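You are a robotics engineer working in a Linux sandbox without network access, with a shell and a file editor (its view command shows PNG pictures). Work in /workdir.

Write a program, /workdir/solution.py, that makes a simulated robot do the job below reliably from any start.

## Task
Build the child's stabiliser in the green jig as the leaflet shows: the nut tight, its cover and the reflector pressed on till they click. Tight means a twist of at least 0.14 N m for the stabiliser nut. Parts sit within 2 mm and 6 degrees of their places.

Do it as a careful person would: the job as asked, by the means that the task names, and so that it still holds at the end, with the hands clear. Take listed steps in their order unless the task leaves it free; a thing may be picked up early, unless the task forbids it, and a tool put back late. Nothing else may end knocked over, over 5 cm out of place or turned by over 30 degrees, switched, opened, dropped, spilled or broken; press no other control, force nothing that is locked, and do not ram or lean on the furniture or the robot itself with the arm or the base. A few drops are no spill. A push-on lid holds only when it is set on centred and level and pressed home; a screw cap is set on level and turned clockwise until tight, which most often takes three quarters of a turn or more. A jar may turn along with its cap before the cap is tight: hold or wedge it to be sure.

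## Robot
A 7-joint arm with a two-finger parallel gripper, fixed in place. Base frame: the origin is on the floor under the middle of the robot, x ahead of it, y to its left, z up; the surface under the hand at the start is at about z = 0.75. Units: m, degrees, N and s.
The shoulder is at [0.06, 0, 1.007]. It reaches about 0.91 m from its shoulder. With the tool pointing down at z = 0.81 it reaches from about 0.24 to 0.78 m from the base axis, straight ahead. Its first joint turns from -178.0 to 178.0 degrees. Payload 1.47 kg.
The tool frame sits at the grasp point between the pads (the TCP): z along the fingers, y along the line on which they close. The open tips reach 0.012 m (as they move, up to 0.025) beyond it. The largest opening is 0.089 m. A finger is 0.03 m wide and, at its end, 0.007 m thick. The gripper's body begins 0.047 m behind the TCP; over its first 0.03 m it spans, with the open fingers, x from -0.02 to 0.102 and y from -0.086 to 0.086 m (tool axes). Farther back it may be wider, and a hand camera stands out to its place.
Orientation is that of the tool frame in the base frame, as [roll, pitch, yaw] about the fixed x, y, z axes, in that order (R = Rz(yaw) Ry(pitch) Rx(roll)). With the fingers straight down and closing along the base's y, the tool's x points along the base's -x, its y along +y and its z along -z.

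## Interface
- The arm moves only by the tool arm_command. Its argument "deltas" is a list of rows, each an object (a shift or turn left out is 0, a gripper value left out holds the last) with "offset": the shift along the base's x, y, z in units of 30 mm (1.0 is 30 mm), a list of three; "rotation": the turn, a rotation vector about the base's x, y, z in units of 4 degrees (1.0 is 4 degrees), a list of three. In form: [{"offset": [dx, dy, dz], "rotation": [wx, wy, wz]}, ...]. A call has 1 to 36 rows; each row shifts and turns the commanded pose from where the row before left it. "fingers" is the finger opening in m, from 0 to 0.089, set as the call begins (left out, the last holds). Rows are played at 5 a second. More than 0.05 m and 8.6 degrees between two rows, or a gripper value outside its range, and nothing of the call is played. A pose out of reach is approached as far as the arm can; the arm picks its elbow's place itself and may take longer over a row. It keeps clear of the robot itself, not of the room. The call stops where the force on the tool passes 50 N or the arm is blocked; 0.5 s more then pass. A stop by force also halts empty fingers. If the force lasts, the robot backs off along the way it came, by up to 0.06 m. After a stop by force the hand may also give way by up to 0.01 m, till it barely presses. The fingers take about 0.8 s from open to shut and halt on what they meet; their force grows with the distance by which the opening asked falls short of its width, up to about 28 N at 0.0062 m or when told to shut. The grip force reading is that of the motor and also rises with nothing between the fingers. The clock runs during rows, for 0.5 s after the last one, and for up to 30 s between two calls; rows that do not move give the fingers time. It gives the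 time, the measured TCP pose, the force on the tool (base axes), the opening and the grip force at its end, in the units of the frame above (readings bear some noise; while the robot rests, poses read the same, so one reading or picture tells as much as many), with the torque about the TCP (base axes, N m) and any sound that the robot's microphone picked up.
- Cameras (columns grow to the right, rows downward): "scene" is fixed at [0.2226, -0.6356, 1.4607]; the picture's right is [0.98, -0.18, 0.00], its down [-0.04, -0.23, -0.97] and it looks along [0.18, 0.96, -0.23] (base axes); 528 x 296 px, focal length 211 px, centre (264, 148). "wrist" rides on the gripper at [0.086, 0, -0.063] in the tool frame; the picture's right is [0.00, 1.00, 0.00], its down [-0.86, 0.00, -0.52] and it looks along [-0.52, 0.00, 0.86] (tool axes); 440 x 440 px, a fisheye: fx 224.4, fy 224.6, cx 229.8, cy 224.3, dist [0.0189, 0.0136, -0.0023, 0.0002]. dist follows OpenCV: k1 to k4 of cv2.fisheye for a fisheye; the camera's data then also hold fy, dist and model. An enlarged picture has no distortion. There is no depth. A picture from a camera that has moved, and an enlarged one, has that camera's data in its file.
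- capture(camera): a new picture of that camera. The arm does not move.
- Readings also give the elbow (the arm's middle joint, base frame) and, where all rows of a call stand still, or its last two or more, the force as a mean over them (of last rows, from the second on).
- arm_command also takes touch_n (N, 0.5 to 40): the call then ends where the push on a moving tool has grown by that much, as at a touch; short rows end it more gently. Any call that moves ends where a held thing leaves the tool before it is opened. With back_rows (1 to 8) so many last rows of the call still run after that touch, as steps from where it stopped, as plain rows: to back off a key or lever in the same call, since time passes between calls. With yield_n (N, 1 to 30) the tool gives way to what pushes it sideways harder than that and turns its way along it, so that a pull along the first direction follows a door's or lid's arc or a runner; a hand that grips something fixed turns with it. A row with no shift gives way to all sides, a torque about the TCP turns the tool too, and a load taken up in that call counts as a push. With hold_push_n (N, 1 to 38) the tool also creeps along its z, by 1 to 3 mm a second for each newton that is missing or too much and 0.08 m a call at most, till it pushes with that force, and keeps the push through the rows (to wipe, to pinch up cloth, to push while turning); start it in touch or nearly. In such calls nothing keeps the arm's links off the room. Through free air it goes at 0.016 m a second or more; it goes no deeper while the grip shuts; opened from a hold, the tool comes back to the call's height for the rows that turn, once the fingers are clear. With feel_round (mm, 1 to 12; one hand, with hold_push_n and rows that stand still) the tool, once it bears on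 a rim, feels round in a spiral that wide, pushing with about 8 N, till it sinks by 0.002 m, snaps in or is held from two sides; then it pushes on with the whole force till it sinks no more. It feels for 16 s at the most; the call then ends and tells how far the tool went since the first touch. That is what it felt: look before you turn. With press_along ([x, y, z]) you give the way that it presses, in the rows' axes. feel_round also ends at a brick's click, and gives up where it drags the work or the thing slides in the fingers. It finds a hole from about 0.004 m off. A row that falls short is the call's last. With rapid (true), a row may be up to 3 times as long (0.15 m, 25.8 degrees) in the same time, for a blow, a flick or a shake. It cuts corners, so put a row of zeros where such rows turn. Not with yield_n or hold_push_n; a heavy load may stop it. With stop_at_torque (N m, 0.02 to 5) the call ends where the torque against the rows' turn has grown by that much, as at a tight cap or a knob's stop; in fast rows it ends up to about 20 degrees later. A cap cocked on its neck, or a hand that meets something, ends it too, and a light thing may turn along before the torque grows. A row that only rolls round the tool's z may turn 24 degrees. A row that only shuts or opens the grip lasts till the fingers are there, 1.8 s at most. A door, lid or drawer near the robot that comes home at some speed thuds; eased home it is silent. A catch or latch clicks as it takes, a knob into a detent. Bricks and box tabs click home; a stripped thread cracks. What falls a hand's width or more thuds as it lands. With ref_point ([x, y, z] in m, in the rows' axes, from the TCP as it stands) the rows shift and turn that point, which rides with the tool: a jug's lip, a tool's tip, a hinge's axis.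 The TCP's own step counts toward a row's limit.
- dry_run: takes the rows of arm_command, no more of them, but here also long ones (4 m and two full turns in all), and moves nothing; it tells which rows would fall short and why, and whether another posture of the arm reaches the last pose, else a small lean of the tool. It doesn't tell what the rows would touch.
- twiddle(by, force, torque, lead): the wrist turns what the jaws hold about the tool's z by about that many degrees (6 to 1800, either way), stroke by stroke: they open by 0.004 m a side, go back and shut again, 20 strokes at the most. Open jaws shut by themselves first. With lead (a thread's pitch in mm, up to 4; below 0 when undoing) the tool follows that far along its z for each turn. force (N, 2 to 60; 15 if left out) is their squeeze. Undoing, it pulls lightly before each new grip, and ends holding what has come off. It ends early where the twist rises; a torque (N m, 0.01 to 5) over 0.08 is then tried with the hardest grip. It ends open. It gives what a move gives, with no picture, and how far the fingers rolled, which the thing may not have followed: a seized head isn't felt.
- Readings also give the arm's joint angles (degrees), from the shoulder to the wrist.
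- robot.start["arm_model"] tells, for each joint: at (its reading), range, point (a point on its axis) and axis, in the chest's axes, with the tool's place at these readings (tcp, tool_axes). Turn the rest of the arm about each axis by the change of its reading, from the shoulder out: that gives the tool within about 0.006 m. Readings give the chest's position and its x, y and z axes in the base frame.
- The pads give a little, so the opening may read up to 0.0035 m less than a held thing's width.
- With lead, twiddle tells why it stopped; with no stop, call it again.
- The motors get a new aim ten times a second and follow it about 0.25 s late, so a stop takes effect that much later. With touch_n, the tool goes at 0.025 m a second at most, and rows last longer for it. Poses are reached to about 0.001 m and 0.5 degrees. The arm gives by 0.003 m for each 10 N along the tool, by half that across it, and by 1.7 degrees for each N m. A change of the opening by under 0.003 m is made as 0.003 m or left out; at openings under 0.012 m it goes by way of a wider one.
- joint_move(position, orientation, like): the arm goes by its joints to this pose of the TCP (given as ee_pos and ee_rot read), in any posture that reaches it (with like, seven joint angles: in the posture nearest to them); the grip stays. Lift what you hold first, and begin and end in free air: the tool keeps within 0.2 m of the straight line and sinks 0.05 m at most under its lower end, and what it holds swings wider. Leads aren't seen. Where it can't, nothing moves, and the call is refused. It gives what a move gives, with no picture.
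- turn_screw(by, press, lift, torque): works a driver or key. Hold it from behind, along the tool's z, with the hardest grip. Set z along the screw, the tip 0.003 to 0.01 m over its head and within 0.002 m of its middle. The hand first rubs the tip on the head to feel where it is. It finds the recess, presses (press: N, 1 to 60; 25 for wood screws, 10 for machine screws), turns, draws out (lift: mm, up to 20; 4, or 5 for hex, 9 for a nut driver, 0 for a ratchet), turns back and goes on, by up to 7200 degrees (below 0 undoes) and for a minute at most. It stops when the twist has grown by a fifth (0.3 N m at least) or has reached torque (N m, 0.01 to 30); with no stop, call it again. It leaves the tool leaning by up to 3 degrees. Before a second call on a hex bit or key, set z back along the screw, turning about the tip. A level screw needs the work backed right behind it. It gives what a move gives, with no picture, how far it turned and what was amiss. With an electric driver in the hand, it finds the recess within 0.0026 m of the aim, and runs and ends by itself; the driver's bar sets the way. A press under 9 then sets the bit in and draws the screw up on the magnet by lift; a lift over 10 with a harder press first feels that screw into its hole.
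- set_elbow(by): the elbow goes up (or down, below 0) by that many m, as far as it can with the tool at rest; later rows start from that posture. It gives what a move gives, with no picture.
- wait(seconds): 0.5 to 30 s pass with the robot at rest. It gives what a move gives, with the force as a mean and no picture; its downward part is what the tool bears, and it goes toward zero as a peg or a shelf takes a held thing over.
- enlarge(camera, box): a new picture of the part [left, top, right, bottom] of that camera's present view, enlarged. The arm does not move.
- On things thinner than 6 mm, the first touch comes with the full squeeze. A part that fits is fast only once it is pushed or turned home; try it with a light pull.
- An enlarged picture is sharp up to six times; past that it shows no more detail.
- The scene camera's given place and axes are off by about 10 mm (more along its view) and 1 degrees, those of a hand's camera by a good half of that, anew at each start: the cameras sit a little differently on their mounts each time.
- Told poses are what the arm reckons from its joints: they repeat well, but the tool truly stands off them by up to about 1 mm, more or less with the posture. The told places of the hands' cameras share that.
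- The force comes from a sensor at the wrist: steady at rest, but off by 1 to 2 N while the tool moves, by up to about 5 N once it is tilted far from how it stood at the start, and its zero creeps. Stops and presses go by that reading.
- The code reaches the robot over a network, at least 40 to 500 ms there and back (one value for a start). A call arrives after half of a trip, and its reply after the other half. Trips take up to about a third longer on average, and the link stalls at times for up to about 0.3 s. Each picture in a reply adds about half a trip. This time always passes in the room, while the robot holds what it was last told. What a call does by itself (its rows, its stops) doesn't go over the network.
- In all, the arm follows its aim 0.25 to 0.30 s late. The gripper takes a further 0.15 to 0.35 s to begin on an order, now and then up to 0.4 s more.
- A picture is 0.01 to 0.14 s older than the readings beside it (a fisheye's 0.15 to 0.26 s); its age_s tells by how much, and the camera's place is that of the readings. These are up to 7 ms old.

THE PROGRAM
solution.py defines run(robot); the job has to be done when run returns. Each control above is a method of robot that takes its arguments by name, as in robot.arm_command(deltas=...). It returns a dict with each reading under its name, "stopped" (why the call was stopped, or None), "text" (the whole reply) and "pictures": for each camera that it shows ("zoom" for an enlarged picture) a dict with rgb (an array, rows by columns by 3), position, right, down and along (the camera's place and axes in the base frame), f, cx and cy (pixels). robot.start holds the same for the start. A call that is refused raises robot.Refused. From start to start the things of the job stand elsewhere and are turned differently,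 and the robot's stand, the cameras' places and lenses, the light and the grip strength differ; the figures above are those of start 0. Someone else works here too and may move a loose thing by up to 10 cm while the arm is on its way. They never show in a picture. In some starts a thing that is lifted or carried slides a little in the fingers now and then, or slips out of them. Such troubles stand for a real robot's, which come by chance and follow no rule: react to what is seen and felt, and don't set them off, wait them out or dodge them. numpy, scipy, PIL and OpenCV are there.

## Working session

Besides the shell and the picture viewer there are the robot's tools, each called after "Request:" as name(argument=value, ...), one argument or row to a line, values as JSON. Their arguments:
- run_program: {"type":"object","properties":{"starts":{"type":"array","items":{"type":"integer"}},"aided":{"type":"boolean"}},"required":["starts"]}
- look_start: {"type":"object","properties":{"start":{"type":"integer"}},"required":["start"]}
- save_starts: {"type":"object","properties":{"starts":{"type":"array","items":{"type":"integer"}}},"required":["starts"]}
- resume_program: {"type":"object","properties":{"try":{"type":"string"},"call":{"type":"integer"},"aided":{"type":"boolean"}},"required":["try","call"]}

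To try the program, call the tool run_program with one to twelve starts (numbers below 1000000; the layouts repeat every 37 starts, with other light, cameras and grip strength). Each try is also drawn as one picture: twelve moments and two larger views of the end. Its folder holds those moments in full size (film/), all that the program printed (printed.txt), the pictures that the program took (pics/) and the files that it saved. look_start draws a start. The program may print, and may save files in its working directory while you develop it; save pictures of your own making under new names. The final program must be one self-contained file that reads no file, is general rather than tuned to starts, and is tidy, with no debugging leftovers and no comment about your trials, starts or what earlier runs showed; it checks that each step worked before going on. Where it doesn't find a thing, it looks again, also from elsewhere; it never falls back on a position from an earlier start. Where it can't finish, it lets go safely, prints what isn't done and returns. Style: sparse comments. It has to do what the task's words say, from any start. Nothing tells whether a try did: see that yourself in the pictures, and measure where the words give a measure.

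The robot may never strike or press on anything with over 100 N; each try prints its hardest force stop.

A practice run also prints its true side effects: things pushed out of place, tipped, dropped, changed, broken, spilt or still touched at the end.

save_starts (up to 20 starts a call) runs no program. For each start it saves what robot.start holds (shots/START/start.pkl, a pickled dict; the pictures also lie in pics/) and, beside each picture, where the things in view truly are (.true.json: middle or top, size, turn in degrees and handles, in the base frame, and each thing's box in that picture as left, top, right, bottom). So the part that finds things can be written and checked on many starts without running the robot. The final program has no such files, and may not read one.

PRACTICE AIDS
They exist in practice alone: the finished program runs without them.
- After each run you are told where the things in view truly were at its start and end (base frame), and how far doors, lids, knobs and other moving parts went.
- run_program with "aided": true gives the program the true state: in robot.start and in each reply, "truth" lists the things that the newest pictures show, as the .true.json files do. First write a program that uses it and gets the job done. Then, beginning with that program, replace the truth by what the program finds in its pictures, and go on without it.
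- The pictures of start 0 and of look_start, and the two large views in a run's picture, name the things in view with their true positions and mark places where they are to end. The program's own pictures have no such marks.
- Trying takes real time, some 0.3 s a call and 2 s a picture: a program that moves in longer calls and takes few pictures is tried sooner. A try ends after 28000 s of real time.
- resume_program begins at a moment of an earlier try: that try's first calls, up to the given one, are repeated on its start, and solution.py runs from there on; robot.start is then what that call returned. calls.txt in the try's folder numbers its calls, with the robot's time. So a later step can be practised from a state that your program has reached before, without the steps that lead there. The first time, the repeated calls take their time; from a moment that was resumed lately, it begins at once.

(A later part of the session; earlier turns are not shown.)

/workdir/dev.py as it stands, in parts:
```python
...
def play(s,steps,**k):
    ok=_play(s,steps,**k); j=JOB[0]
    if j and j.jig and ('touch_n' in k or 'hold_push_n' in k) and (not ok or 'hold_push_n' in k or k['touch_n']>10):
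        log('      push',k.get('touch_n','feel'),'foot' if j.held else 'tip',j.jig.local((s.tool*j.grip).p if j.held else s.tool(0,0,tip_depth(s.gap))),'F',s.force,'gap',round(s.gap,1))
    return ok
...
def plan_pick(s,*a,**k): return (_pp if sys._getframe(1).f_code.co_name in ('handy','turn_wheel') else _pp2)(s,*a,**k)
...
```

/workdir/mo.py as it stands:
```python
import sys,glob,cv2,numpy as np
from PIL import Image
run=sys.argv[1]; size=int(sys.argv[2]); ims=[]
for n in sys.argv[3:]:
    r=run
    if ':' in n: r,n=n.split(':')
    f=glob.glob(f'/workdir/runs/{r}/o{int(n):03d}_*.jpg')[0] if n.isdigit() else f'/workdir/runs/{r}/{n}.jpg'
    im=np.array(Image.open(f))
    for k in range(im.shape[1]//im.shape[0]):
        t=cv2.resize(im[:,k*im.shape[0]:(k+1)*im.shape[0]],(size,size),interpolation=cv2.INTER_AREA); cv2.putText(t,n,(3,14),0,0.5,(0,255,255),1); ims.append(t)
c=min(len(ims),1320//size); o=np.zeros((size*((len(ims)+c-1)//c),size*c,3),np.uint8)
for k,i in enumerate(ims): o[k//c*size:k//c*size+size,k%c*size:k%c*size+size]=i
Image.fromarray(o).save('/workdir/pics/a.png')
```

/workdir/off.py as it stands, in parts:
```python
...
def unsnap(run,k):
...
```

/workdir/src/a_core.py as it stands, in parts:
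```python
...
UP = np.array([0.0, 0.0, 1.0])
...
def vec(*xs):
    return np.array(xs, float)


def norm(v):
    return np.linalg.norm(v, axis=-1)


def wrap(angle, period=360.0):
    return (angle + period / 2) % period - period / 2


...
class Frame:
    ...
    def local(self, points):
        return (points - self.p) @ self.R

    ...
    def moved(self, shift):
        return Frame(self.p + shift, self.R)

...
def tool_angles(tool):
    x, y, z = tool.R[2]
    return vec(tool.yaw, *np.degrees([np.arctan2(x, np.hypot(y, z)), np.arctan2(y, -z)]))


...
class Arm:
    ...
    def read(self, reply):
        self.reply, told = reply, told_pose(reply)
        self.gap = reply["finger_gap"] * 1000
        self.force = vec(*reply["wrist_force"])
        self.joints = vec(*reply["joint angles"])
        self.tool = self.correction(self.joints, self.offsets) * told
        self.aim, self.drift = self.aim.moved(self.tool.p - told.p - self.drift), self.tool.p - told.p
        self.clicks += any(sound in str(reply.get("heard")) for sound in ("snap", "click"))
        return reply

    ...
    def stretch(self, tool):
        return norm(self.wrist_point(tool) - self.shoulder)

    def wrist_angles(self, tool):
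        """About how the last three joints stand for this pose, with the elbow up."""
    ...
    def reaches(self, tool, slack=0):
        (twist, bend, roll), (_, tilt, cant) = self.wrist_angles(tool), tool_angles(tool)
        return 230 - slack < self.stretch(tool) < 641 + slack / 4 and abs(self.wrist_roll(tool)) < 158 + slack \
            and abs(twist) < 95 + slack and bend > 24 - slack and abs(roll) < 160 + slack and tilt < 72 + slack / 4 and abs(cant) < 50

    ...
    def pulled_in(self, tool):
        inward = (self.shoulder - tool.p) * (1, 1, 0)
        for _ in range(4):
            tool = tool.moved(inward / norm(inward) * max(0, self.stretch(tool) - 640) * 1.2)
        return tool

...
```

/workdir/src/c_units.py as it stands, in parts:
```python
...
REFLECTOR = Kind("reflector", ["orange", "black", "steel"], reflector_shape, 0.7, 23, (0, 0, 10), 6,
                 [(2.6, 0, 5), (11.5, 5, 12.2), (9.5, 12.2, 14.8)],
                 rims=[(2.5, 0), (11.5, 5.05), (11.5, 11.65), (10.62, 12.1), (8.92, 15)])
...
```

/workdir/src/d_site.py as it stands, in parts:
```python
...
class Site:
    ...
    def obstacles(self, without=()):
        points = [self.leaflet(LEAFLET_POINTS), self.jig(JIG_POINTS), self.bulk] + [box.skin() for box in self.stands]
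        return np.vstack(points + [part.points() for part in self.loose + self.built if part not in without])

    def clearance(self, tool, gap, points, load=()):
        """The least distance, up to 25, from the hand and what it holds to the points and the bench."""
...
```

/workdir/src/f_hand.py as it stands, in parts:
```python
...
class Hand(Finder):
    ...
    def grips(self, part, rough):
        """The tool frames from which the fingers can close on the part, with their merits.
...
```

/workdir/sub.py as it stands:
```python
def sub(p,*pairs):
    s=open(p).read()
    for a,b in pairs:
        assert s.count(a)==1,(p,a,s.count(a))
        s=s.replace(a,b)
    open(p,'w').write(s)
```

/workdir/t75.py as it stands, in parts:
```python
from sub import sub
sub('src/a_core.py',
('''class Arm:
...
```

```bash
cd /workdir && cat src/f_hand.py
```

```text
# ---------------------------------------------------------------- picking and placing

TILTS = (0, 10, -10, 20, -20, 30, 38, 45, 52, 60, 64)
# The pads reach a washer that lies flat only with their corners, best of all at a steep tilt.
# For each tilt: how far the lowest corner belongs ahead of the washer's middle, and the merit.
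CORNER_GRIPS = {60: (2, 0), 55: (1.8, -4), 50: (1.5, -10), 40: (0, -18), 15: (-1, -20), 10: (-3, -20), 0: (-3, -22), -10: (3, -22)}
Plan = namedtuple("Plan", "tool gap room rough")


def pad_depth(up, room, across):
    """How deep the fingertips may go past a point with that much room under it, in the tool's axes."""
    return (room - 15 * abs(up[0]) - across * up[0]) / -up[2]


def tilt_of(up):
    return np.degrees(np.arctan2(up[0], -up[2]))


def landings(kind, grip):
    """The leans at which a part that sits so in the hand can be let go, each after its cost; the best first.
    It drops by as much as the fingertips reach below it."""
    squat, own_tilt = kind.size < kind.width, tilt_of(grip.R[:, 2])
    leans = vec(0, 5, 10, 15, *[29] * int(squat), *[90, 100, *range(120, 181, 15)] * (kind is not LEG))
    tilts = own_tilt - np.sign(own_tilt) * leans
    ups = np.array([np.sin(np.radians(tilts)), 0 * tilts, -np.cos(np.radians(tilts))])
    middles, halves = half_hand(kind.width)
    below = (grip(kind.body) @ ups).min(0) - middles @ ups + halves @ np.abs(ups)
    costs = np.interp(leans, (0, 30, 90, 100, 120), (0, 5 if squat else 15, 20, 25, 65)) + 5 * np.maximum(below.max(0) - 0.5, 0)
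    possible = (below[2:].max(0) < 0) & (np.abs(tilts) < 72)
    return sorted(zip(costs[possible], leans[possible]))


def squared(grip, kind, centring=1):
    """The part's frame in the tool once the pads have set it square and drawn it to the middle."""
    pivot, axis = grip(kind.grip), np.cross((0, 1, 0), grip.R[:, 2])
    return spins(grip, (np.degrees(np.arcsin(grip.R[1, 2])),), pivot, axis / norm(axis))[0].moved(-pivot * (0, centring, 0))


class Hand(Finder):
    def __init__(self, robot):
        super().__init__(robot)
        self.held = self.grip = None
        self.best_support = 0.0
        self.failed_grips = []

    def lies_flat(self, part):
        return part.kind is WASHER and part.frame.lean < 12 and not self.on_stand(part) and norm((part.frame.p - self.jig.p)[:2]) > 8

    def wheel_under(self, part):
        """The mounted wheel if the part lies on it. Until the nut is on, it tips under a light push."""
        return next((other for other in self.built if other.kind is WHEEL and 15 < norm((part.middle - other.frame.p)[:2]) < 56
                     and RECESS_FLOOR - 4 < part.points()[:, 2].min() - other.frame.p[2] < 25), None)

    def ease(self, tool):
        """Less for a wrist near its limit, and for each like grip that has failed."""
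        roll = self.arm.wrist_roll(tool)
        failures = sum(norm(turn_of(tool.R @ other.R.T)) < 18 and norm(other.p - tool.p) < 60 for other in self.failed_grips)
        return -abs(roll + 60) / 50 - max(0, abs(roll) - 150) / 4 - 12 * failures

    def corner_grips(self, part):
        for yaw, (tilt, (ahead, merit)) in product(range(0, 360, 5), CORNER_GRIPS.items()):
            corner = upright(part.frame.p, yaw)(ahead, 0, 1.2)
            tool = tool_frame(corner, yaw, tilt) * Frame((np.copysign(15, tilt), 0, -tip_depth(part.kind.width)))
            yield merit + self.ease(tool), tool

    def grips(self, part, rough):
        """The tool frames from which the fingers can close on the part, with their merits.
        A rough grip is only good for moving the part to a better place; the roughest are canted."""
        kind, axis, lean = part.kind, part.frame.R[:, 2], part.frame.lean
        point = part.frame(kind.grip if lean < 135 else UP * (kind.low + 1.2))
        height = max(2.5, point[2] - self.on_ground(point)[2])
        if kind is LEG:
            best, period, offsets = part.frame.yaw + 180, 360, (0, 180)
        elif 12 < lean < 168 and not (rough and lean < 45):
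            best, period, offsets = bearing(axis), 180, [half + off for half in (0, 180) for off in (range(-24, 25, 6) if rough else (0,))]
        else:
            best, period, offsets = part.frame.yaw + 30, kind.period * (kind is NUT), range(0, 360, 5 if rough else 10)
        cants = (0, 6, -6, 10, -10, 14, -14) if kind is LEG else (10, -10, 20, -20) if rough > 1 else (0,)
        for offset, tilt, cant in product(offsets, TILTS + (34, 41, 48, 56) * bool(rough), cants):
            R = tool_frame(point, best + offset, tilt, cant).R
            own_tilt = tilt_of(axis @ R)
            merit = self.ease(Frame(point, R)) - abs(own_tilt) / 2 - abs(tilt) / 10
            merit -= (abs(wrap(offset, period)) / 2 if period else 0) + abs(cant) / 3 + 10 * bool(cant)
            for across in (0, 5, -5, 9, -9, 12, -12) + (14, -14) * bool(rough):
                deepest = min(14, pad_depth(R[2], height - min(1.5, height / 5) - (kind.width / 2 + 12) * abs(R[2, 1]), across))
                if abs(own_tilt) < 66 and lean < 45 and (not rough or kind is WHEEL):
                    deepest = min(deepest, pad_depth(axis @ R, kind.grip[2] - kind.low, across))
                if cant:
                    deepest = min(deepest, 2.5 + kind.width / 2 * abs(R[2, 1]))
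                options = []
                for depth in {deepest, min(deepest, 4), min(deepest, 2)} if lean > 45 else {deepest}:
                    if depth > (1.5 if rough else 1.8) + kind.width / 2 * abs(R[2, 1]):
                        tool = Frame(point - R @ vec(across, 0, tip_depth(kind.width) - depth), R)
                        costs = [cost for cost, _ in landings(kind, tool.inverse() * part.frame)] if lean > 45 else [0]
                        hold = 3 * min(depth, 15 - abs(across), 6) + depth / 4 - abs(across) / 4
                        options.append((merit + hold - min(costs, default=80), tool))
                yield from sorted(options, key=lambda option: -option[0])[:1]

    def plan_pick(self, part, more=np.zeros((0, 3)), rough=0):
        """The best way to take the part. Where it is hemmed in, the hand stands aside and one closing
        finger sweeps it to the middle."""
        arm, width, slack, flat = self.arm, part.kind.width, 13 * bool(rough), self.lies_flat(part)
        points, own = np.vstack([self.obstacles([part]), more]), part.points()
        points = points[points[:, 2] > max(self.on_ground(part.frame(part.kind.grip))[2], flat * part.frame.p[2] + 0.5) + 0.5]
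        points, clutter = (p[norm(p - part.middle) < 420] for p in (points, self.clutter))
        rolls = part.kind is REFLECTOR or part.frame.lean > 12
        sides = (0,) if self.on_stand(part) or flat or rolls and not rough or rough > 1 else (0, 9, -9, 18, -18, 27, -27)
        grips, spares = self.corner_grips(part) if flat else self.grips(part, rough), (7, 4) if rough or flat else (14, 7)
        options = [(merit + spare / 2 - abs(side) / 2 - (8 + 16 * rolls) * (side != 0), tool, side, width + spare + 2 * abs(side))
                   for merit, tool in grips if arm.stretch(tool) < 655 for side in sides for spare in spares]
        best, plan = -np.inf, None
        for merit, tool, side, gap in sorted(options, key=lambda option: -option[0]):
            if merit + 34 <= best:
                break
            tool, need, room = tool.moved(tool.R[:, 1] * side), max((1.2, 0.4, 0.4 - flat)[rough], (best - merit - 10) / 3), 8
            if gap > OPEN or self.clearance(tool, gap, points[::11]) <= need or not arm.reaches(tool, slack):
                continue
            for up, opening in [(0, gap), (0, width), (0, (gap + width) / 2)] + list(product((8, 18, 35, 60, 90), (gap, width))):
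                room = min(room, self.clearance(arm.pulled_in(tool.moved(UP * up)), opening, points))
                if room <= need:
                    break
            else:
                merit += 3 * room + 2 * min(self.clearance(tool, gap, clutter), 5)
                if merit > best and arm.reaches(tool.moved(UP * 40), slack) and self.clearance(tool.moved(UP * 4), gap, own) > 1:
                    best, plan = merit, Plan(tool, gap, room, rough)
        return plan

    def best_plan(self, part):
        plan = self.plan_pick(part)
        for rough, wanted_room in ((1, 3), (2, 1.5)):
            if plan is None or plan.room < wanted_room:
                plan = max(plan, self.plan_pick(part, rough=rough), key=lambda plan: plan.room - plan.rough if plan else -9)
        return plan

    def lower(self, goal, touch=4):
        """Goes gently to the goal; tells whether it got there untouched."""
        near = goal.moved(UP * 4)
        if self.arm.tool.p[2] > near.p[2] + 2 and not self.arm.move(near, step=4.0, touch_n=touch):
            return False
        return self.arm.move(goal, step=1.5, touch_n=touch)

    def pick(self, part):
        """Takes the part up; tells whether the grip is good enough to mount it with."""
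        kind, arm = part.kind, self.arm
        above = self.measure(part)
        plan, flat, wheel = self.best_plan(part), self.lies_flat(part), self.wheel_under(part)
        failures = sum(norm(tool.p - part.middle) < 40 for tool in self.failed_grips)
        cramped = plan is None or plan.room < (8 if failures % 4 == 3 else 1.2) or plan.rough and kind is WHEEL
        if cramped and (self.turn_wheel(wheel, part, plan) if wheel else self.drag(part)) or plan is None:
            self.failed_grips.append(part.frame)
            self.forget(part)
            raise Trouble(f"the fingers cannot close on the {kind.name} where it lay")
        self.failed_grips.append(plan.tool)
        arm.fingers(plan.gap)
        self.go(plan.tool.moved(UP * (part.points()[:, 2].max() - part.frame(kind.grip)[2] + 28)))
        self.forget(part)
        seen = self.pinpoint(part, above)
        tool = upright(seen(kind.grip), wrap(seen.yaw - part.frame.yaw) * bool(kind.period)) * plan.tool.moved(-part.frame(kind.grip))
        part.frame = seen
        thin = flat or seen(kind.grip)[2] - self.on_ground(seen(kind.grip))[2] < 4
        if not self.lower(tool.moved(-UP * (0.8 if wheel else 7) * thin), 4):
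            if arm.tool.p[2] > tool.p[2] + 2.5:
                raise Trouble(f"the fingers met something beside the {kind.name}")
            if not flat:
                arm.shift(UP * (0.1 + max(0, tip_depth(kind.width) - tip_depth(arm.gap)) if thin else 1.0))
        grip = arm.tool.inverse() * part.frame
        arm.fingers(0)
        self.held, self.best_support = part, 0.0
        self.grip = grip.moved(-grip(kind.grip) * (0, 1, 0)) if kind is LEG else squared(grip, kind)
        self.check_grip()
        good = flat or not plan.rough and part.frame.lean < 45
        if good:
            self.regauge(5.0 if part.fallen and part.frame.lean > 1 else 0.3)
        on_bolt = self.built and norm((part.frame.p - self.jig.p)[:2]) < 12
        arm.shift(UP * max(20, self.level + 90 - part.frame.p[2] if on_bolt else 0), step=5)
        self.check_grip()
        self.failed_grips.pop()
        self.finds = [find for find in self.finds if norm(find - part.middle) > 20]
        return good

    def plan_drag(self, part):
        """The shut hand's pose behind the part or on top of it and a free way along which to draw it into the open, or None."""
        arm, own, points, options = self.arm, part.points(), self.obstacles([part]), []
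        points = points[norm(points - part.middle) < 420]
        walls, tall = (cKDTree(points[points[:, 2] > own[:, 2].min() + height, :size]) for height, size in ((2, 3), (12, 2)))
        clutter = cKDTree(self.clutter[:, :2])

        def presses(point):
            tools = []
            for yaw, tilt, cant in product(range(0, 360, 15), TILTS, (0, 20, -20, 40, -40)):
                tool = tool_frame(point, yaw, tilt, cant) * Frame((15 * np.sign(tilt), 8 * np.sign(cant), -tip_depth(0)))
                tools.append((abs(tilt) / 10 + abs(cant) / 3 + abs(arm.wrist_roll(tool)) / 50, len(tools), tool))
            return [tool for _, _, tool in sorted(tools) if arm.stretch(tool) < 645]

        for heading, length in product(range(0, 360, 20), (45, 25)):
            way = upright((0, 0, 0), heading)(length, 0, 0)
            rooms = [walls.query(own + way * share)[0].min() for share in (0, 0.2, 0.5, 1)]
            if min(rooms) > min(rooms[0] - 0.5, 4) and self.jig.local(own + way)[:, 1].min() > BENCH_FRONT + 20:
                end, rear = part.middle + way, -((own - part.middle) @ way).min() / length
                away = norm((end - arm.shoulder)[:2])
                gain = min(tall.query(end[:2])[0], 70) + 3 * min(clutter.query(end[:2])[0], part.kind.size + 3)
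                gain -= away / 10 + max(away - 720, 0)
                for back, bonus in ((rear + 4, 20), (0.6 * rear, 8), (0, 0), (-0.6 * rear, -15), (-0.88 * rear, -35)):
                    column = self.on_ground(part.middle - way * back / length) + UP * np.arange(3, 70, 0.5)[:, None]
                    inside = column[part.kind.contains(part.frame.local(column))]
                    point = inside[-1] if len(inside) else column[0] if back > rear else vec(*column[0, :2], own[:, 2].max())
                    options.append((gain + bonus, len(options), point, way))
        for _, _, point, way in sorted(options, reverse=True)[:60]:
            for tool in presses(point):
                poses = [tool.moved(way * share) for share in (0, 1, 0.5)] + [tool.moved(UP * up) for up in (12, 30)]
                if all(self.clearance(pose, 0, points[::7]) > 2 and arm.reaches(pose, 10) for pose in poses) \
                        and self.clearance(tool.moved(UP * 2), 0, own) > 0 \
                        and all(self.clearance(pose, 0, points) > 2.5 for pose in poses + [arm.pulled_in(tool.moved(UP * 60))]):
                    return tool, way
        return None

    def drag(self, part):
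        """Tells whether there was a way to draw the part into the open."""
        arm, plan = self.arm, self.plan_drag(part)
        if plan:
            tool, way = plan
            arm.fingers(0)
            self.go(tool.moved(UP * 25))
            self.lower(tool.moved(-UP * 5), 4)
            if arm.tool.p[2] < tool.p[2] + 4:
                arm.play(still(8) + [(way / 20, np.zeros(3))] * 20 + still(2), hold_push_n=6, press_along=DOWN)
            arm.shift(UP * 25, step=8)
        return plan is not None

    def tool_over(self, part, height, gap, yaws):
        """An upright tool with its fingertips that high on the part's axis, turned the way that leaves it most room."""
        points = self.obstacles([part])
        tools = [tool_frame(part.frame(0, 0, height) + UP * tip_depth(gap), yaw) for yaw in yaws]
        tools = [tool for tool in tools if self.arm.reaches(tool) and abs(self.arm.wrist_roll(tool)) < 120]
        if not tools:
            raise Trouble("the hand cannot reach over the assembly")
        return max(tools, key=lambda tool: min(self.clearance(tool.moved(UP * 10), gap + 9, points), 12)
                   - abs(wrap(tool.yaw - self.jig.yaw - 180)) / 40)

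    def turn_wheel(self, wheel, part, plan):
        """Turns the mounted wheel by its hub, if that brings the part on it to where the hand has more room."""
        start, options = part.frame, [(plan.room + 0.5 if plan else -10, 0, part.frame)]
        for angle in (60, 30, -30, -60, 90, -90, 120, -120, 150, -150, 180):
            part.frame = spins(start, (angle,), wheel.frame.p)[0]
            plan = self.plan_pick(part, rough=2 * self.lies_flat(part))
            options.append((plan.room - abs(angle) / 200 if plan else -9, angle, part.frame))
        _, angle, end = max(options, key=lambda option: option[0])
        part.frame = start
        if angle:
            tool = self.tool_over(wheel, 27, WHEEL.width, self.jig.yaw + vec(0, 180))
            self.arm.fingers(WHEEL.width + 9)
            self.go(tool.moved(UP * 35))
            if self.lower(tool):
                self.arm.twiddle(by=-angle, force=10)
                part.frame = end
        return angle != 0

    def pinpoint(self, part, above):
        """The part's frame from the earlier picture and one taken just before the grip."""
        kind, view, screens = part.kind, self.look_at(part, 14), self.screens()
        slack = vec(2, 2, 0.7, 0, 0, 3 * bool(kind.period or part.frame.lean > 12)) + vec(0, 0, 0.5, 1, 1, 0) * (kind is LEG)

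        def support(frame):
            return fit([view], kind.shape, frame, slack / 10, (0.4,), screens)[1]

        frame = search(view, kind.shape, [part.frame], grid_of(2.1, 0.15), screens)
        frame, _ = fit([above, view], kind.shape, frame, slack, (0.7, 0.4, 0.3), screens, prior=part.frame)
        if support(frame) > (0.3 if part.frame.lean > 45 else min(0.55, kind.bar + 0.05)):
            return frame
        # It lies at another height than it seemed, or it has rolled a little.
        ray = (part.middle - above.eye.p) / norm(part.middle - above.eye.p)
        frame = search(view, kind.shape, [part.frame], np.arange(-16, 12, 0.3)[:, None] * ray, screens)
        frame, _ = fit([above, view], kind.shape, frame, slack + (0, 0, 3, 4, 4, 0), (1.5, 1.0, 0.5, 0.3), screens)
        rolled = search(view, kind.shape, [part.frame], grid_of(10, 0.3), screens)
        rolled, _ = fit([view], kind.shape, rolled, slack * (1, 1, 0.3, 1, 1, 3), (0.7, 0.4, 0.3), screens)
        if part.frame.lean > 12 and support(rolled) > max(0.45, support(frame) + 0.1):
            return rolled
        if support(frame) < (0.3 if part.fallen else min(0.45, kind.bar - 0.05)):
            raise Trouble(f"the {kind.name} is no longer where it was")
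        return frame

    def holds(self):
        return -4 < self.arm.gap - self.held.kind.width < 2.5

    def check_grip(self):
        if not self.holds():
            raise Trouble(f"the {self.held.kind.name} is not in the fingers")

    def regauge(self, tilt_slack=0.3):
        """Finds how the part now sits in the fingers."""
        self.check_grip()
        part, kind = self.held, self.held.kind
        part.frame = self.arm.tool * self.grip
        view = self.camera.close(part.frame(25, 0, 4), 46) if kind is LEG else self.look_at(part)
        was, y = view.tool * squared(self.grip, kind, 0), view.tool.R[:, 1]
        axis = was.R[:, 2]
        axes, spin = np.c_[np.cross(y, axis), y, axis], 3 * (kind in (BOLT, NUT, LEG))
        cant, shifts = np.degrees(np.arcsin(self.grip.R[1, 2])), grid_of(2, 0.2, *axes.T[:2])
        if abs(cant) > 3:  # the pads need not set a flat part square
            was = search(view, kind.shape, spins(was, np.linspace(0, -cant, 5), was(kind.grip), axes[:, 0]), shifts)
        frame = search(view, kind.shape, spins(was, range(0, 60, 4) if kind.period == 60 else (0,), axis=axis), shifts)
        slack = (1.5, 0.5, 1.0 if kind is WASHER else 0.15, 2 * (abs(cant) > 3), tilt_slack, spin * (kind is not LEG))
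        frame, support = fit([view], kind.shape, frame, slack, (0.6, 0.4, 0.3), axes=axes)
        moved = self.best_support > 0 and norm(frame(kind.grip) - was(kind.grip)) > 1.5
        if moved or support < max(0.62, 0.85 * self.best_support):
            ray = (was(kind.grip) - view.eye.p) / norm(was(kind.grip) - view.eye.p)
            shifts = np.array([ray * a + np.cross(y, ray) * b for a in range(-12, 19, 2) for b in np.arange(-16, 16, 0.3)])
            slid = search(view, kind.shape, spins(was, range(-40, 41, 4), was(kind.grip), y), shifts)
            slid, slid_support = fit([view], kind.shape, slid, (3, 0.5, 3, 0, 4, spin), (0.6, 0.4, 0.3), axes=axes)
            if slid_support > support + (0.02 if self.best_support else 0.12):
                frame, support = slid, slid_support
        self.best_support = max(self.best_support, support)
        x, y, z = view.tool.local(frame(kind.body)).T
        pinched = (np.abs(x) < 17) & (np.abs(y) > kind.width / 2 - 1.5) & (z < tip_depth(kind.width) + 1)
        if support < max(0.35, 0.68 * self.best_support) or not pinched.any():
            raise Trouble(f"the {kind.name} sits badly in the fingers")
        part.frame, self.grip = frame, view.tool.inverse() * frame

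    def tool_for(self, frame):
        return frame * self.grip.inverse()

    def best_of(self, frames, lifts):
        """Of these places for the held part, the one that suits the hand best, or None."""
        arm, points, options = self.arm, self.obstacles(), []
        for frame in frames:
            tools = [self.tool_for(frame.moved(UP * up)) for up in lifts]
            if all(arm.reaches(tool) for tool in tools):
                room = [self.clearance(tool, arm.gap + 9, points) for tool in tools]
                if min(room) > -0.5:
                    side = abs(wrap(tools[0].yaw - self.jig.yaw - 180))
                    swing = abs(wrap(tools[0].yaw - arm.tool.yaw)) * (norm((frame.p - (arm.tool * self.grip).p)[:2]) < 25)
                    options.append((np.minimum(room, 12).sum() - side / 40 - swing / 10, len(options), frame))
        return max(options)[2] if options else None

    def load(self):
        return [box.at(self.grip) for box in self.held.kind.boxes]

    def carry(self, frame):
        self.go(self.tool_for(frame), self.load())

    def release(self):
        """Opens the fingers and gives the part that they held."""
        part, self.held = self.held, None
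        part.frame, part.fallen = self.arm.tool * self.grip, False
        self.last_seen[part.kind] = part.middle
        self.arm.fingers(max(self.arm.gap, part.kind.width) + 9)
        return part

    def plan_rest(self):
        """A free place for the held part, as upright as the hand allows, or else lying so that it is easily stood up."""
        kind, points = self.held.kind, np.vstack([self.obstacles(), self.clutter])
        spots, axis = self.free_spots(kind), -self.grip.R[1] * np.sign(tilt_of(self.grip.R[:, 2]))

        def handy(frame):
            plan = self.plan_pick(Part(kind, frame))
            return plan and plan.room > 5 and self.arm.reaches(plan.tool, -5) \
                and any(cost < 8 for cost, _ in landings(kind, plan.tool.inverse() * frame))

        for (_, lean), spot in product(landings(kind, self.grip), spots):
            R = turn(*axis * lean)
            frame = Frame(spot - R @ kind.middle * (1, 1, 0) - UP * (kind.body @ R[2]).min(), R)
            frames = [frame for frame in spins(frame, range(0, 360, 15), spot)
                      if self.jig.local(frame(kind.body))[:, 1].min() > BENCH_FRONT + 15
                      and min(box.at(frame).distance(points).min() for box in kind.boxes) > 4 and (lean != 90 or handy(frame))]
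            frame = self.best_of(frames, (0, 30))
            if frame:
                return frame
        raise Lost(f"the {kind.name} cannot be put down")

    def put_down(self):
        frame = self.plan_rest()
        self.carry(frame.moved(UP * 18))
        self.lower(self.tool_for(frame.moved(-UP * 15)), 3)
        part = self.release()
        self.arm.rest()
        self.arm.shift(UP * 45, step=10)
        if frame.lean < 12:
            self.note(Part(part.kind, upright(frame.p, frame.yaw)))
```

```bash
cd /workdir && cat src/g_job.py; ./mk.sh; cat off.py lg.sh
```

```text
# ---------------------------------------------------------------- the job

# Each part's foot is lowered from the entry, where it meets the assembly, to where it stops; it ends at its seat.
Step = namedtuple("Step", "name kind x entry stop seat")
STEPS = [Step("bolt", BOLT, 0, 17.3, 12.5, 12.5),
         Step("first washer", WASHER, 0, 77, 21, 18.4),
         Step("bush", BUSH, 0, 77, 21.5, 21.5),
         Step("wheel", WHEEL, 0, 77, 20.9, 20.9),
         Step("second washer", WASHER, 0, 77, 57, 55),
         Step("leg", LEG, 0, 77, 58.5, 58.5),
         Step("third washer", WASHER, 0, 77, 64, 61.5),
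         Step("nut", NUT, 0, 77, 73.5, 64.3),
         Step("cover", COVER, 0, 73, 66.2, 64.5),
         Step("reflector", REFLECTOR, REFLECTOR_HOLE, 61.5, 58.5, 56.5)]
TIGHT = 0.2
ATTEMPTS = 14


class Job(Hand):
    def __init__(self, robot):
        super().__init__(robot)
        self.todo = list(STEPS)
        self.placed = None
        self.clicks = self.vain_searches = 0

    def build(self):
        self.persist(self.find_way_about, "finding the jig and the parts", 3)
        while self.todo:
            self.placed, self.clicks, self.vain_searches = None, self.arm.clicks, 0
            self.persist(self.mount, self.todo[0].name, ATTEMPTS)
            self.todo.pop(0)

    def persist(self, action, name, attempts):
        for _ in range(attempts):
            try:
                return action()
            except (Trouble, self.arm.robot.Refused) as trouble:
                print(f"{name}: {trouble}")
                self.arm.rest()
        raise Lost(f"{name}: too many attempts")

    def wanted(self):
        return [step.kind for step in self.todo]

    def find_way_about(self):
        self.find_jig()
        self.calibrate()
        self.survey(self.wanted())

    def mount(self):
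        step = self.todo[0]
        self.free_hand()
        if not self.placed:
            self.check_assembly(step)
        if not self.placed:
            self.find_missing()
            self.clear_way()
            self.fetch(step.kind)
            self.insert(step)
        if step.kind is NUT:
            self.tighten(step)
        if step.kind in (COVER, REFLECTOR):
            self.press_home(step)

    def free_hand(self):
        """Brings the hand up and empty, whatever went wrong before."""
        if self.held and not self.holds():
            self.release()
        if self.clearance(self.arm.tool, self.arm.gap, self.obstacles(), self.load() if self.held else ()) < 14:
            on_axis = norm((self.arm.tool.p - self.jig.p)[:2]) < 70
            self.arm.shift(UP * max(20, self.level + (135 if on_axis else 80) - self.arm.tool.p[2]), step=8)
        if self.held:
            self.put_down()

    def find_missing(self):
        """Where a search finds nothing or a stand has moved, the whole bench is taken in anew."""
        for _ in range(4):
            kind = next((kind for kind in self.wanted() if self.lacks(kind)), None)
            if kind is None:
                return
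            expected, part = self.last_seen.get(kind), self.seek(kind)
            self.vain_searches += part is None
            if self.vain_searches > 2:
                raise Lost(f"the {kind.name} is nowhere to be seen")
            if part is None or self.on_stand(part) and expected is not None and norm(part.middle - expected) > 15:
                self.survey(self.wanted())
        raise Trouble("parts are missing")

    def lacks(self, kind):
        return sum(part.kind is kind for part in self.loose) < self.wanted().count(kind)

    def seat(self, step, height):
        return self.jig * Frame((step.x, 0, height))

    def clear_way(self):
        """Moves aside the parts that the wheel and the leg would cover or hem in."""
        coming = [Part(step.kind, self.seat(step, step.seat)) for step in self.todo if step.kind in (WHEEL, LEG)]
        if len(coming) < 2:
            return
        points = np.vstack([part.points() for part in coming])
        for part in [part for part in self.loose if part.kind not in (BOLT, BUSH, WHEEL, LEG, self.todo[0].kind)]:
            away = norm((part.middle - self.jig.p)[:2])
            if away < 130 and not self.on_stand(part):
                plan = self.plan_pick(part, points) if away > 62 + part.kind.size else None
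                if plan is None or plan.room < 3:
                    self.pick(part)
                    self.put_down()
        self.find_missing()

    def fetch(self, kind):
        """Takes up a part of this kind; one that lies or is hard to get at is first stood up in the open."""
        for _ in range(4):
            parts = [part for part in self.loose if part.kind is kind]
            if self.pick(min(parts, key=lambda part: (self.on_stand(part), norm(part.middle - self.arm.shoulder)))):
                return
            self.put_down()
            self.find_missing()
        raise Trouble(f"the {kind.name} does not stay upright")

    def height(self):
        return (self.arm.tool * self.grip).p[2] - self.level

    def plan_seat(self, step):
        frames = spins(self.seat(step, step.stop), range(0, 360, step.kind.period or 10))
        seat = self.best_of(frames, (2, step.entry - step.stop + 2, step.entry - step.stop + 20))
        if seat is None:
            raise Trouble(f"the {step.kind.name} needs another grip")
        return seat

    def insert(self, step):
        kind, arm, rise = step.kind, self.arm, step.entry - step.stop
        self.carry(self.plan_seat(step).moved(UP * (rise + 15)))
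        self.regauge()
        seat = self.plan_seat(step)
        self.carry(seat.moved(UP * (rise + 15)))
        self.lower(self.tool_for(seat.moved(UP * (rise + 2.5))))
        for attempt in range(3):
            self.regauge()
            arm.move(self.tool_for(seat.moved(UP * (rise + 2))), step=1.5, touch_n=4)
            if self.slide_on(step, attempt == 0):
                break
            arm.shift(UP * max(2, step.entry + 3 - self.height()), step=3)
        else:
            raise Trouble(f"the {kind.name} does not go on")
        if kind in (COVER, REFLECTOR) and arm.clicks == self.clicks:
            if self.height() < step.stop - 3.3:
                raise Trouble(f"the {kind.name} does not meet its seat")
            arm.shift(-UP * 14, step=1.0, touch_n=30)
        self.release()
        arm.shift(UP * (rise + 30))
        self.confirm(step, [self.camera.close(seat(kind.middle), kind.size * 1.1 + 12)], True)
        if not self.placed:
            raise Trouble(f"the {kind.name} is not seen on its seat")

    def descend(self, step):
        """Lowers the part till it touches; gives how far it is from its stop."""
        self.check_grip()
        self.arm.shift(UP * (step.stop - 4 * (step.kind is not WASHER) - self.height()), step=1.5, touch_n=4)
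        self.check_grip()
        return self.height() - step.stop

    def slide_on(self, step, first):
        """Tells whether the part got down to its stop. One that touches at another height than
        expected sits nearer to or farther from the camera than it seemed."""
        arm, rise = self.arm, step.entry - step.stop
        short = self.descend(step)
        if short < min(4, 0.3 * rise):
            return True
        if first and short > 0.6 * rise and 1.5 < abs(short - rise) < 7:
            ray = self.grip(step.kind.grip) - self.camera.mount.p
            self.grip = self.grip.moved(ray * (rise - short) / (arm.tool.R[2] @ ray))
            return False
        arm.play(still(8), hold_push_n=8, feel_round=3, press_along=DOWN)
        if not arm.reply["stopped"] and self.height() > step.stop + short - 1.5:
            return False
        return arm.clicks > self.clicks or self.descend(step) < min(4, 0.6 * rise)

    def find_on_axis(self, step, views, top):
        """The part's frame where it sits on its axis, from its seat up to the top height, and the share of it found."""
        kind, post = step.kind, [POST.at(self.jig)]
        frames = spins(self.seat(step, step.seat), range(0, 60, 4) if kind.period == 60 else range(-3, 4) if kind is LEG else (0,))
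        shifts = np.array([shift + UP * z for z in np.arange(-2, top - step.seat, 0.3) for shift in grid_of(0.5, 0.5)])
        frame = rank(views, kind.shape, frames, shifts, post)[0]
        return fit(views, kind.shape, frame, (0.5, 0.5, 1, 0.5, 0.5, 1.0 * bool(kind.period)), boxes=post)

    def confirm(self, step, views, felt):
        """Counts the part as placed if the views show it on its seat; less need show if it was felt or heard to get there."""
        frame, support = self.find_on_axis(step, views, step.stop + 3)
        if support > step.kind.bar * (0.8 if felt else 1) and step.seat - 2.5 < frame.p[2] - self.level < step.stop + (5.5 if felt else 3):
            self.placed = Part(step.kind, frame)
            self.built.append(self.placed)

    def check_assembly(self, step):
        """A part that left the fingers over its seat may have fallen into place, or hang on the bolt."""
        kind, seat = step.kind, Part(step.kind, self.seat(step, step.seat))
        if not self.lacks(kind) or kind not in self.last_seen or norm((self.last_seen[kind] - seat.middle)[:2]) > 30:
            return
        self.arm.fingers(OPEN)
        views = self.look_round(seat.middle + UP * (step.entry - step.seat) / 2, kind.size * 1.1 + 40)
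        if len(views) < 2:
            raise Trouble("the assembly cannot be looked at")
        self.confirm(step, views, self.arm.clicks > self.clicks)
        if not self.placed:
            leaning = [spun for lean in (0, 6, 12, 20, 30)
                       for spun in spins(seat.frame * Frame((0, 0, 0), turn(0, lean, 0)), range(0, 360, 360 // (lean // 2 + 1)))]
            rises = np.arange(step.stop + 2, step.entry + 3, 1.0) - step.seat
            shifts = np.array([shift + UP * z for z in rises for shift in grid_of(3, 1)])
            frame = rank(views, kind.shape, leaning, shifts, blur=0.6)[0]
            frame, support = fit(views, kind.shape, frame, (2, 2, 2, 5, 5, 20 * bool(kind.period)), (1.5, 1.0, 0.5, 0.3))
            if support > kind.bar and frame.p[2] - self.level > step.stop + 1.5:
                self.note(Part(kind, frame, fallen=True))

    def look_again(self, step):
        """Measures the placed part anew, from where the hand is or else from all round."""
        part = self.placed
        frame, support = self.find_on_axis(step, [self.look_at(part, 14)], step.stop + 4)
        if support < part.kind.bar:
            views = self.look_round(part.middle, part.kind.size + 30) or [self.look_at(part)]
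            frame, support = self.find_on_axis(step, views, step.stop + 4)
        if support < 0.8 * part.kind.bar:
            self.unseat()
        part.frame = frame
        return frame.p[2] - self.level

    def unseat(self):
        part, self.placed = self.placed, None
        self.built.remove(part)
        self.last_seen[part.kind] = part.middle
        raise Trouble(f"the {part.kind.name} is not on its seat")

    def tighten(self, step):
        arm, nut = self.arm, self.placed
        for _ in range(6):
            tool = self.tool_over(nut, NUT.low, NUT.width, nut.frame.yaw + np.arange(30, 360, 60))
            arm.fingers(NUT.width + 9)
            self.go(tool.moved(UP * 25))
            self.lower(tool)
            stopped = arm.twiddle(by=1800, force=15, torque=TIGHT, lead=1.5)["stopped"] or ""
            height = self.look_again(step)
            if "torque asked" in stopped:
                if height < step.seat + 3.5:
                    return
                self.lower(self.tool_over(nut, NUT.low, NUT.width, [arm.tool.yaw]))
                arm.twiddle(by=-180, force=30, lead=-1.5)
                self.look_again(step)
        raise Trouble("the nut is not tight")

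    def press_home(self, step):
        """Presses the part from above with the shut fingers, unless it has clicked and sits home."""
        arm, part = self.arm, self.placed
        if arm.clicks > self.clicks and part.frame.p[2] - self.level < step.seat + 1.5:
            return
        tool = self.tool_over(part, part.kind.body[:, 2].max(), 0, self.jig.yaw + np.arange(0, 360, 30))
        self.go(tool.moved(UP * 25))
        arm.fingers(0)
        self.lower(tool.moved(-UP * 5))
        if arm.tool.p[2] > tool.p[2] + 4:
            self.unseat()
        arm.shift(-UP * 18, step=1.0, touch_n=34)
        arm.shift(UP * 35)
        arm.fingers(part.kind.width + 9)
        if self.look_again(step) > step.seat + (2 if arm.clicks > self.clicks else 0.8):
            raise Trouble(f"the {part.kind.name} did not click home")

    def stand_clear(self):
        """Lets go of anything still held, on whatever is under it, and lifts the hand away."""
        arm = self.arm
        arm.rest()
        if self.held:
            arm.shift(UP * min(-1, self.level + 20 - arm.tool.p[2]), step=4, touch_n=3)
            self.release()
        if not (self.leaflet and self.look_from(self.jig(40, -30, 60), 240, np.zeros(3), 120)):
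            arm.shift(UP * max(5, self.level + 220 - arm.tool.p[2]), step=5, touch_n=5)


def run(robot):
    job = Job(robot)
    try:
        job.build()
        print("The stabiliser is built.")
    except (Lost, robot.Refused) as reason:
        print(f"Not done: {', '.join(step.name for step in job.todo)} ({reason})")
    job.stand_clear()
import pickle,glob,sys,time
for f in sorted(glob.glob('/workdir/src/*.py')): exec(compile(open(f).read(),f,'exec'))
np.set_printoptions(precision=2,suppress=True,linewidth=170)
from PIL import Image
def mk(d):
    v=View.__new__(View)
    v.rgb=d['rgb']; v.smooth=cv2.GaussianBlur(v.rgb.astype(np.float32),(0,0),0.8)
    v.told=Frame(*d['told']); v.eye=Frame(*d['eye']); v.tool=Frame(*d['tool']); v.gap=d['gap']; v.focal=d['focal']; v.centre=d['centre']; v.dist=d['dist']
    return v
def load(run):
    L=pickle.load(open(f'/workdir/runs/{run}/log.pkl','rb'))
    L['cal']=[mk(d) for d in L['cal']]
    L['views']=[(mk(a),mk(b)) for a,b in L['views']]
    L['jig']=Frame(*L['jig']); L['leaflet']=Frame(*L['leaflet'])
    return L
RUNS=['009_start0']+[f'010_start{k}' for k in (1,2,4,7,8,9,12,13,16,18)]
def draw(view,pts,img=None,k=2,col=(255,0,0),r=1):
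    if img is None: img=cv2.resize(view.rgb,None,fx=k,fy=k,interpolation=cv2.INTER_CUBIC)
    for p in (view.project(pts)+0.5)*k-0.5:
        if np.isfinite(p).all() and abs(p).max()<5000: cv2.circle(img,(int(round(p[0]*8)),int(round(p[1]*8))),r*6,col,-1,cv2.LINE_AA,3)
    return img
def sheet(ims,cols,size=None,out='/workdir/pics/a.png'):
    if size: ims=[cv2.resize(i,(size,int(size*i.shape[0]/i.shape[1])),interpolation=cv2.INTER_AREA if size<i.shape[1] else cv2.INTER_CUBIC) for i in ims]
    h=max(i.shape[0] for i in ims); w=max(i.shape[1] for i in ims)
    o=np.zeros((h*((len(ims)+cols-1)//cols),w*cols,3),np.uint8)
    for k,i in enumerate(ims): o[k//cols*h:k//cols*h+i.shape[0],k%cols*w:k%cols*w+i.shape[1]]=i
    Image.fromarray(o).save(out)
import json
def pic(path,E=Frame((0,0,0)),gap=88):
    d=json.load(open(path+'.json')); d=dict(d); d['rgb']=np.array(Image.open(path+'.png').convert('RGB'))
    return d
NAMES={'stabiliser axle bolt':BOLT,'stabiliser washer':WASHER,'brass wheel bush':BUSH,'pink stabiliser wheel':WHEEL,'white stabiliser leg':LEG,'stabiliser nut':NUT,'black nut cover':COVER,'round orange reflector':REFLECTOR}
def truth(L):
    o=[]
    for x in L['truth']:
        if x['name'] in NAMES:
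            k=NAMES[x['name']]; F=upright((x['centre'][0]*1e3,x['centre'][1]*1e3,x['foot_top_z'][0]*1e3),x['yaw'])
            o.append(Part(k,F*Frame((-76,0,0)) if k is LEG else F))
    return o
def screens(L): return [SHEET.at(L['leaflet']*SHEET_SLOPE),POST.at(L['jig'])]
def survey(run,k):
    d=pickle.load(open(f'/workdir/runs/{run}/survey{k}.pkl','rb')); d['views']=[mk(v) for v in d['views']]; d['jig']=Frame(*d['jig']); d['leaflet']=Frame(*d['leaflet']); return d
def crop(v,p,r,size=300):
    x,y=v.project(p); h=r*v.scale(p); k=size/2/h
    return cv2.warpAffine(v.rgb,np.array([[k,0,size/2-k*x],[0,k,size/2-k*y]]),(size,size),flags=cv2.INTER_CUBIC)

def unsnap(run,k):
    def un(x):
        if isinstance(x,list): return [un(v) for v in x]
        if isinstance(x,tuple) and x and isinstance(x[0],str):
            if x[0]=='K': return globals()[x[1].upper()]
            if x[0]=='S': return [s for s in STEPS if s.name==x[1]][0]
            if x[0]=='D': return {un(a):un(b) for a,b in x[1]}
            if x[0]=='O':
                o=object.__new__(globals()[x[1]]); vars(o).update({k:un(v) for k,v in x[2].items()}); return o
        return x
    s=un(pickle.load(open(f'/workdir/runs/{run}/s{k}.pkl','rb'))); s.camera.arm=s.arm; return s
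#!/bin/bash
grep -vE "^     o[0-9]+ (pinpoint|measure|regauge) .* (0\.[6-9][0-9]|1\.00) |regauge cpu|measure cpu|pick (bolt|washer|bush|wheel|leg|nut|cover|refl)|reply [0-9.]+ +\{'hardest|survey cpu|calibrate cpu" runs/$1/log.txt | sed 's/  */ /g; s/\[ /[/g; s/ \]/]/g' | cut -c1-${2:-130}
```

```bash
cd /workdir && ./lg.sh 067_start127 170 | sed -n '/STEP reflector/,$p' | head -70; cat > t76.py <<'E'
from off import *
for k in (11,12,13,15):
    s=unsnap('067_start127',k); s.arm.offsets=np.zeros(7); s.arm.drift=np.zeros(3)
    print(k,[ (p.kind.name,s.jig.local(p.frame.p),p.frame.lean) for p in s.loose], s.last_seen.get(REFLECTOR), s.jig.local(s.arm.shoulder), s.jig.local(s.leaflet.p), s.leaflet.yaw-s.jig.yaw)
    print('  leaflet local', s.leaflet.local(s.last_seen.get(REFLECTOR)))
E
python3 t76.py
```

```text
STEP reflector t=741.3 s10
 o077 best_of reflector 0.78 [319.4 193.1 -0.] lean 0 moved [-0.2 -0. -0.]
 o078 best_of reflector 0.77 [319.4 193.1 -0.] lean 0 moved [-0.2 -0. -0.]
 plan_pick cpu 0.1 reflector None
 plan_pick cpu 2.0 reflector None
 plan_pick cpu 1.1 reflector None
[747s] drag reflector
 plan_drag cpu 3.7 (array([-45., -10., -40.]), array([11.6, -43.5, 0.]))
 push feel tip [317.8 153.6 5.7] F [2.1 2.7 5.6] gap 0.0
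 TROUBLE in pick the fingers cannot close on the reflector where it lay s11
[781s] seek reflector
 o079 find_pose reflector 0.74 [317.5 196.4 1.3] lean 27 moved [-0.4 -0.3 -0.2]
 o080 LOCATE reflector guess [319.7 196. 0.] 0.74 [315.7 193.6 7.9] lean 27
 o081 best_of reflector 0.99 [317.4 196.1 1.1] lean 27 moved [-0.2 0.1 0.1]
 plan_pick cpu 0.0 reflector None
 plan_pick cpu 1.8 reflector None
 plan_pick cpu 1.5 reflector None
[804s] drag reflector
 plan_drag cpu 3.1 (array([-45., -10., -40.]), array([11.6, -43.5, 0.]))
 push feel tip [313.7 154. 5.6] F [2.4 3.2 6.2] gap 0.0
 TROUBLE in pick the fingers cannot close on the reflector where it lay s12
[842s] seek reflector
 o082 find_pose reflector 0.81 [317.4 199.6 0.5] lean 1 moved [0.3 0.1 -0.3]
 o083 LOCATE reflector guess [317.7 200.3 0.] 0.81 [317.3 199.4 7.9] lean 1
 o084 best_of reflector 0.88 [317.2 199.4 0.5] lean 1 moved [0.1 0.1 0.]
 plan_pick cpu 0.1 reflector None
 plan_pick cpu 1.3 reflector None
 plan_pick cpu 1.7 reflector None
[865s] drag reflector
 plan_drag cpu 6.7 None
 TROUBLE in pick the fingers cannot close on the reflector where it lay s13
[876s] seek reflector
 o085 find_pose reflector 0.79 [317.2 199.8 -0.3] lean 2 moved [0.4 0.1 0.3]
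 o086 LOCATE reflector guess [316. 200.7 0.] 0.79 [317.3 199.3 7.2] lean 0
 o087 best_of reflector 0.73 [317.4 199.5 -0.2] lean 0 moved [-0. -0.1 -0.1]
 plan_pick cpu 0.2 reflector None
 plan_pick cpu 1.4 reflector None
 plan_pick cpu 1.3 reflector None
[895s] drag reflector
 plan_drag cpu 6.0 None
 TROUBLE in pick the fingers cannot close on the reflector where it lay s14
[906s] seek reflector
 o088 find_pose reflector 0.88 [317.6 199.1 1.4] lean 1 moved [0.4 0.1 -1.2]
 o089 LOCATE reflector guess [316.6 200.8 0.] 0.88 [317.5 198.9 8.8] lean 1
 o090 best_of reflector 0.82 [317.2 198.8 1.3] lean 1 moved [-0.2 -0.1 -0.1]
 plan_pick cpu 0.1 reflector None
 plan_pick cpu 1.3 reflector None
 plan_pick cpu 1.7 reflector None
[921s] drag reflector
 plan_drag cpu 6.3 None
 TROUBLE in pick the fingers cannot close on the reflector where it lay s15
[932s] seek reflector
 o091 find_pose reflector 0.85 [317.4 199.3 1.1] lean 1 moved [0.4 0. -0.6]
 o092 LOCATE reflector guess [317.1 200.1 0.] 0.85 [317.4 199.1 8.5] lean 1
 o093 best_of reflector 0.83 [317.5 199.2 1.2] lean 1 moved [-0.1 -0. -0.1]
 plan_pick cpu 0.1 reflector None
 plan_pick cpu 1.5 reflector None
 plan_pick cpu 2.0 reflector None
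[950s] drag reflector
 plan_drag cpu 5.9 None
 TROUBLE in pick the fingers cannot close on the reflector where it lay s16
[962s] seek reflector
 o094 find_pose reflector 0.80 [317.5 199.1 1.2] lean 0 moved [0. 0.1 -0.9]
 o095 LOCATE reflector guess [317. 200.4 0.] 0.80 [317.5 199. 8.6] lean 0
 o096 best_of reflector 0.84 [317.3 199.1 1.3] lean 0 moved [-0.1 -0.2 -0.1]
 plan_pick cpu 0.2 reflector None
 plan_pick cpu 1.4 reflector None
 plan_pick cpu 2.1 reflector None
[981s] drag reflector
 plan_drag cpu 6.0 None
11 [] [821.09 399.67 757.13] [  63.26 -627.65  257.05] [71.04 76.67  0.  ] 0.7257461599132213
  leaflet local [249.75 113.19   7.37]
12 [] [818.68 402.48 757.44] [  63.26 -627.65  257.05] [71.04 76.67  0.  ] 0.7257461599132213
  leaflet local [246.06 113.53   7.69]
13 [] [823.92 405.64 757.68] [  63.26 -627.65  257.05] [71.04 76.67  0.  ] 0.7257461599132213
  leaflet local [247.6  119.45   7.93]
15 [] [823.55 405.27 758.5 ] [  63.26 -627.65  257.05] [71.04 76.67  0.  ] 0.7257461599132213
  leaflet local [247.6  118.92   8.74]
```

```bash
cd /workdir && cat > t76.py <<'E'
from off import *
s=unsnap('067_start127',10); s.arm.offsets=np.zeros(7); s.arm.drift=np.zeros(3)
part=[p for p in s.loose if p.kind is REFLECTOR][0]
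print(s.jig.local(part.frame.p),len(s.bulk),len(s.clutter))
pts=s.obstacles([part]); pts=pts[pts[:,2]>s.level+0.5]; pts=pts[norm(pts-part.middle)<420]
b=s.bulk[norm(s.bulk-part.middle)<300]; print('bulk near',len(b), s.jig.local(b).min(0) if len(b) else '', s.jig.local(b).max(0) if len(b) else '')
rows=[]
for merit,tool in s.grips(part,1):
    st=s.arm.stretch(tool)
    if st<690:
        c=s.clearance(tool,27,pts)
        rows.append((st,c,*tool_angles(tool),s.arm.reaches(tool,13)))
rows=np.array(rows); rows[:,2]=wrap(rows[:,2]-s.jig.yaw)
ok=rows[rows[:,1]>0.4]; print(ok[np.argsort(ok[:,0])][:20])
ok=rows[rows[:,0]<645]; print(ok[np.argsort(-ok[:,1])][:10])
E
python3 t76.py; python3 mo.py 067_start127 500 end
```

```text
[321.  194.5   0. ] 669 245
bulk near 669 [441.35  -4.17  18.25] [500.69 288.58  78.25]
[[645.64   0.77 104.97  60.     0.     0.  ]
 [649.13   1.05 104.97  56.     0.     0.  ]
 [651.91   3.15 109.97  60.     0.     0.  ]
 [653.82   3.12 109.97  60.     0.     0.  ]
 [654.63   3.11 109.97  56.     0.     0.  ]
 [657.15   1.9  109.97  56.     0.     0.  ]
 [658.44   2.21 114.97  60.     0.     0.  ]
 [658.49   1.82 109.97  52.     0.     0.  ]
 [660.28   1.44 109.97  48.     0.     0.  ]
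 [660.8    1.82 109.97  52.     0.     0.  ]
 [661.24   3.79 114.97  56.     0.     0.  ]
 [662.13   4.22 114.97  60.     0.     0.  ]
 [663.47   0.53 109.97  48.     0.     0.  ]
 [663.82   4.36 114.97  60.     0.     0.  ]
 [664.58   3.64 114.97  56.     0.     0.  ]
 [664.88   0.53 109.97  45.     0.     0.  ]
 [665.05   3.63 114.97  52.     0.     0.  ]
 [665.6    0.54 109.97  48.     0.     0.  ]
 [666.06   2.6  114.97  48.     0.     0.  ]
 [666.82   4.85 114.97  56.     0.     0.  ]]
[[642.82  -0.87 104.97  64.     0.     1.  ]
 [638.92  -1.3  104.97  60.     0.     1.  ]
 [643.53  -1.32 104.97  60.     0.     1.  ]
 [639.75  -1.63  99.97  52.     0.     1.  ]
 [635.34  -2.24  99.97  56.     0.     1.  ]
 [642.22  -2.27 104.97  56.     0.     1.  ]
 [632.08  -2.31  99.97  60.     0.     1.  ]
 [641.94  -2.87 104.97  64.     0.     1.  ]
 [637.06  -2.93  99.97  60.     0.     1.  ]
 [636.54  -3.09  99.97  64.     0.     1.  ]]
```

```bash
cd /workdir && cat > t77.py <<'E'
from sub import sub
sub('src/a_core.py',("< 641 + slack / 4 and","< 641 + 0.4 * slack and"),
 ("        self.force = vec(*reply[\"wrist_force\"])\n",""))
sub('src/f_hand.py',("plan.room < (8 if failures % 4 == 3 else 1.2) or","plan.room < (1.2, 0, 1.2, 8)[failures % 4] or"))
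sub('dev.py',("'F',s.force,","'F',vec(*s.reply['wrist_force']),"))
E
python3 t77.py; grep -n "\.force" src/*.py dev.py; cat >> t76.py <<'E'
print('----')
for r in (0,1,2):
    p=s.plan_pick(part,rough=r); print(r,p and (tool_angles(p.tool),p.gap,p.room,s.arm.stretch(p.tool)))
E
python3 t76.py | sed -n '/----/,$p'; ./mk.sh
```

```text
----
0 None
1 None
2 None
```

```bash
cd /workdir && cat >> t76.py <<'E'
for merit,tool in s.grips(part,1):
    st=s.arm.stretch(tool)
    if st<647 and s.clearance(tool,27,pts)>0.3:
        print(tool_angles(tool),st,s.arm.reaches(tool,13),s.arm.wrist_angles(tool),[(up,round(s.arm.stretch(tool.moved(UP*up)),1),round(s.clearance(tool.moved(UP*up),27,pts),1),round(s.clearance(s.arm.pulled_in(tool.moved(UP*up)),27,pts),1)) for up in (0,8,18,35,60,90)])
E
python3 t76.py | sed -n '/----/,$p'
```

```text
----
0 None
1 None
2 None
[60. 60.  0.] 645.6444840707118 True [ 79.54  32.85 -98.96] [(0, np.float64(645.6), np.float64(0.8), np.float64(-4.2)), (8, np.float64(644.1), np.float64(-3.0), np.float64(-4.1)), (18, np.float64(642.3), np.float64(-2.9), np.float64(-0.9)), (35, np.float64(639.5), np.float64(-5.4), np.float64(-5.4)), (60, np.float64(636.2), np.float64(-4.0), np.float64(-4.0)), (90, np.float64(633.3), np.float64(-0.2), np.float64(-0.2))]
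```

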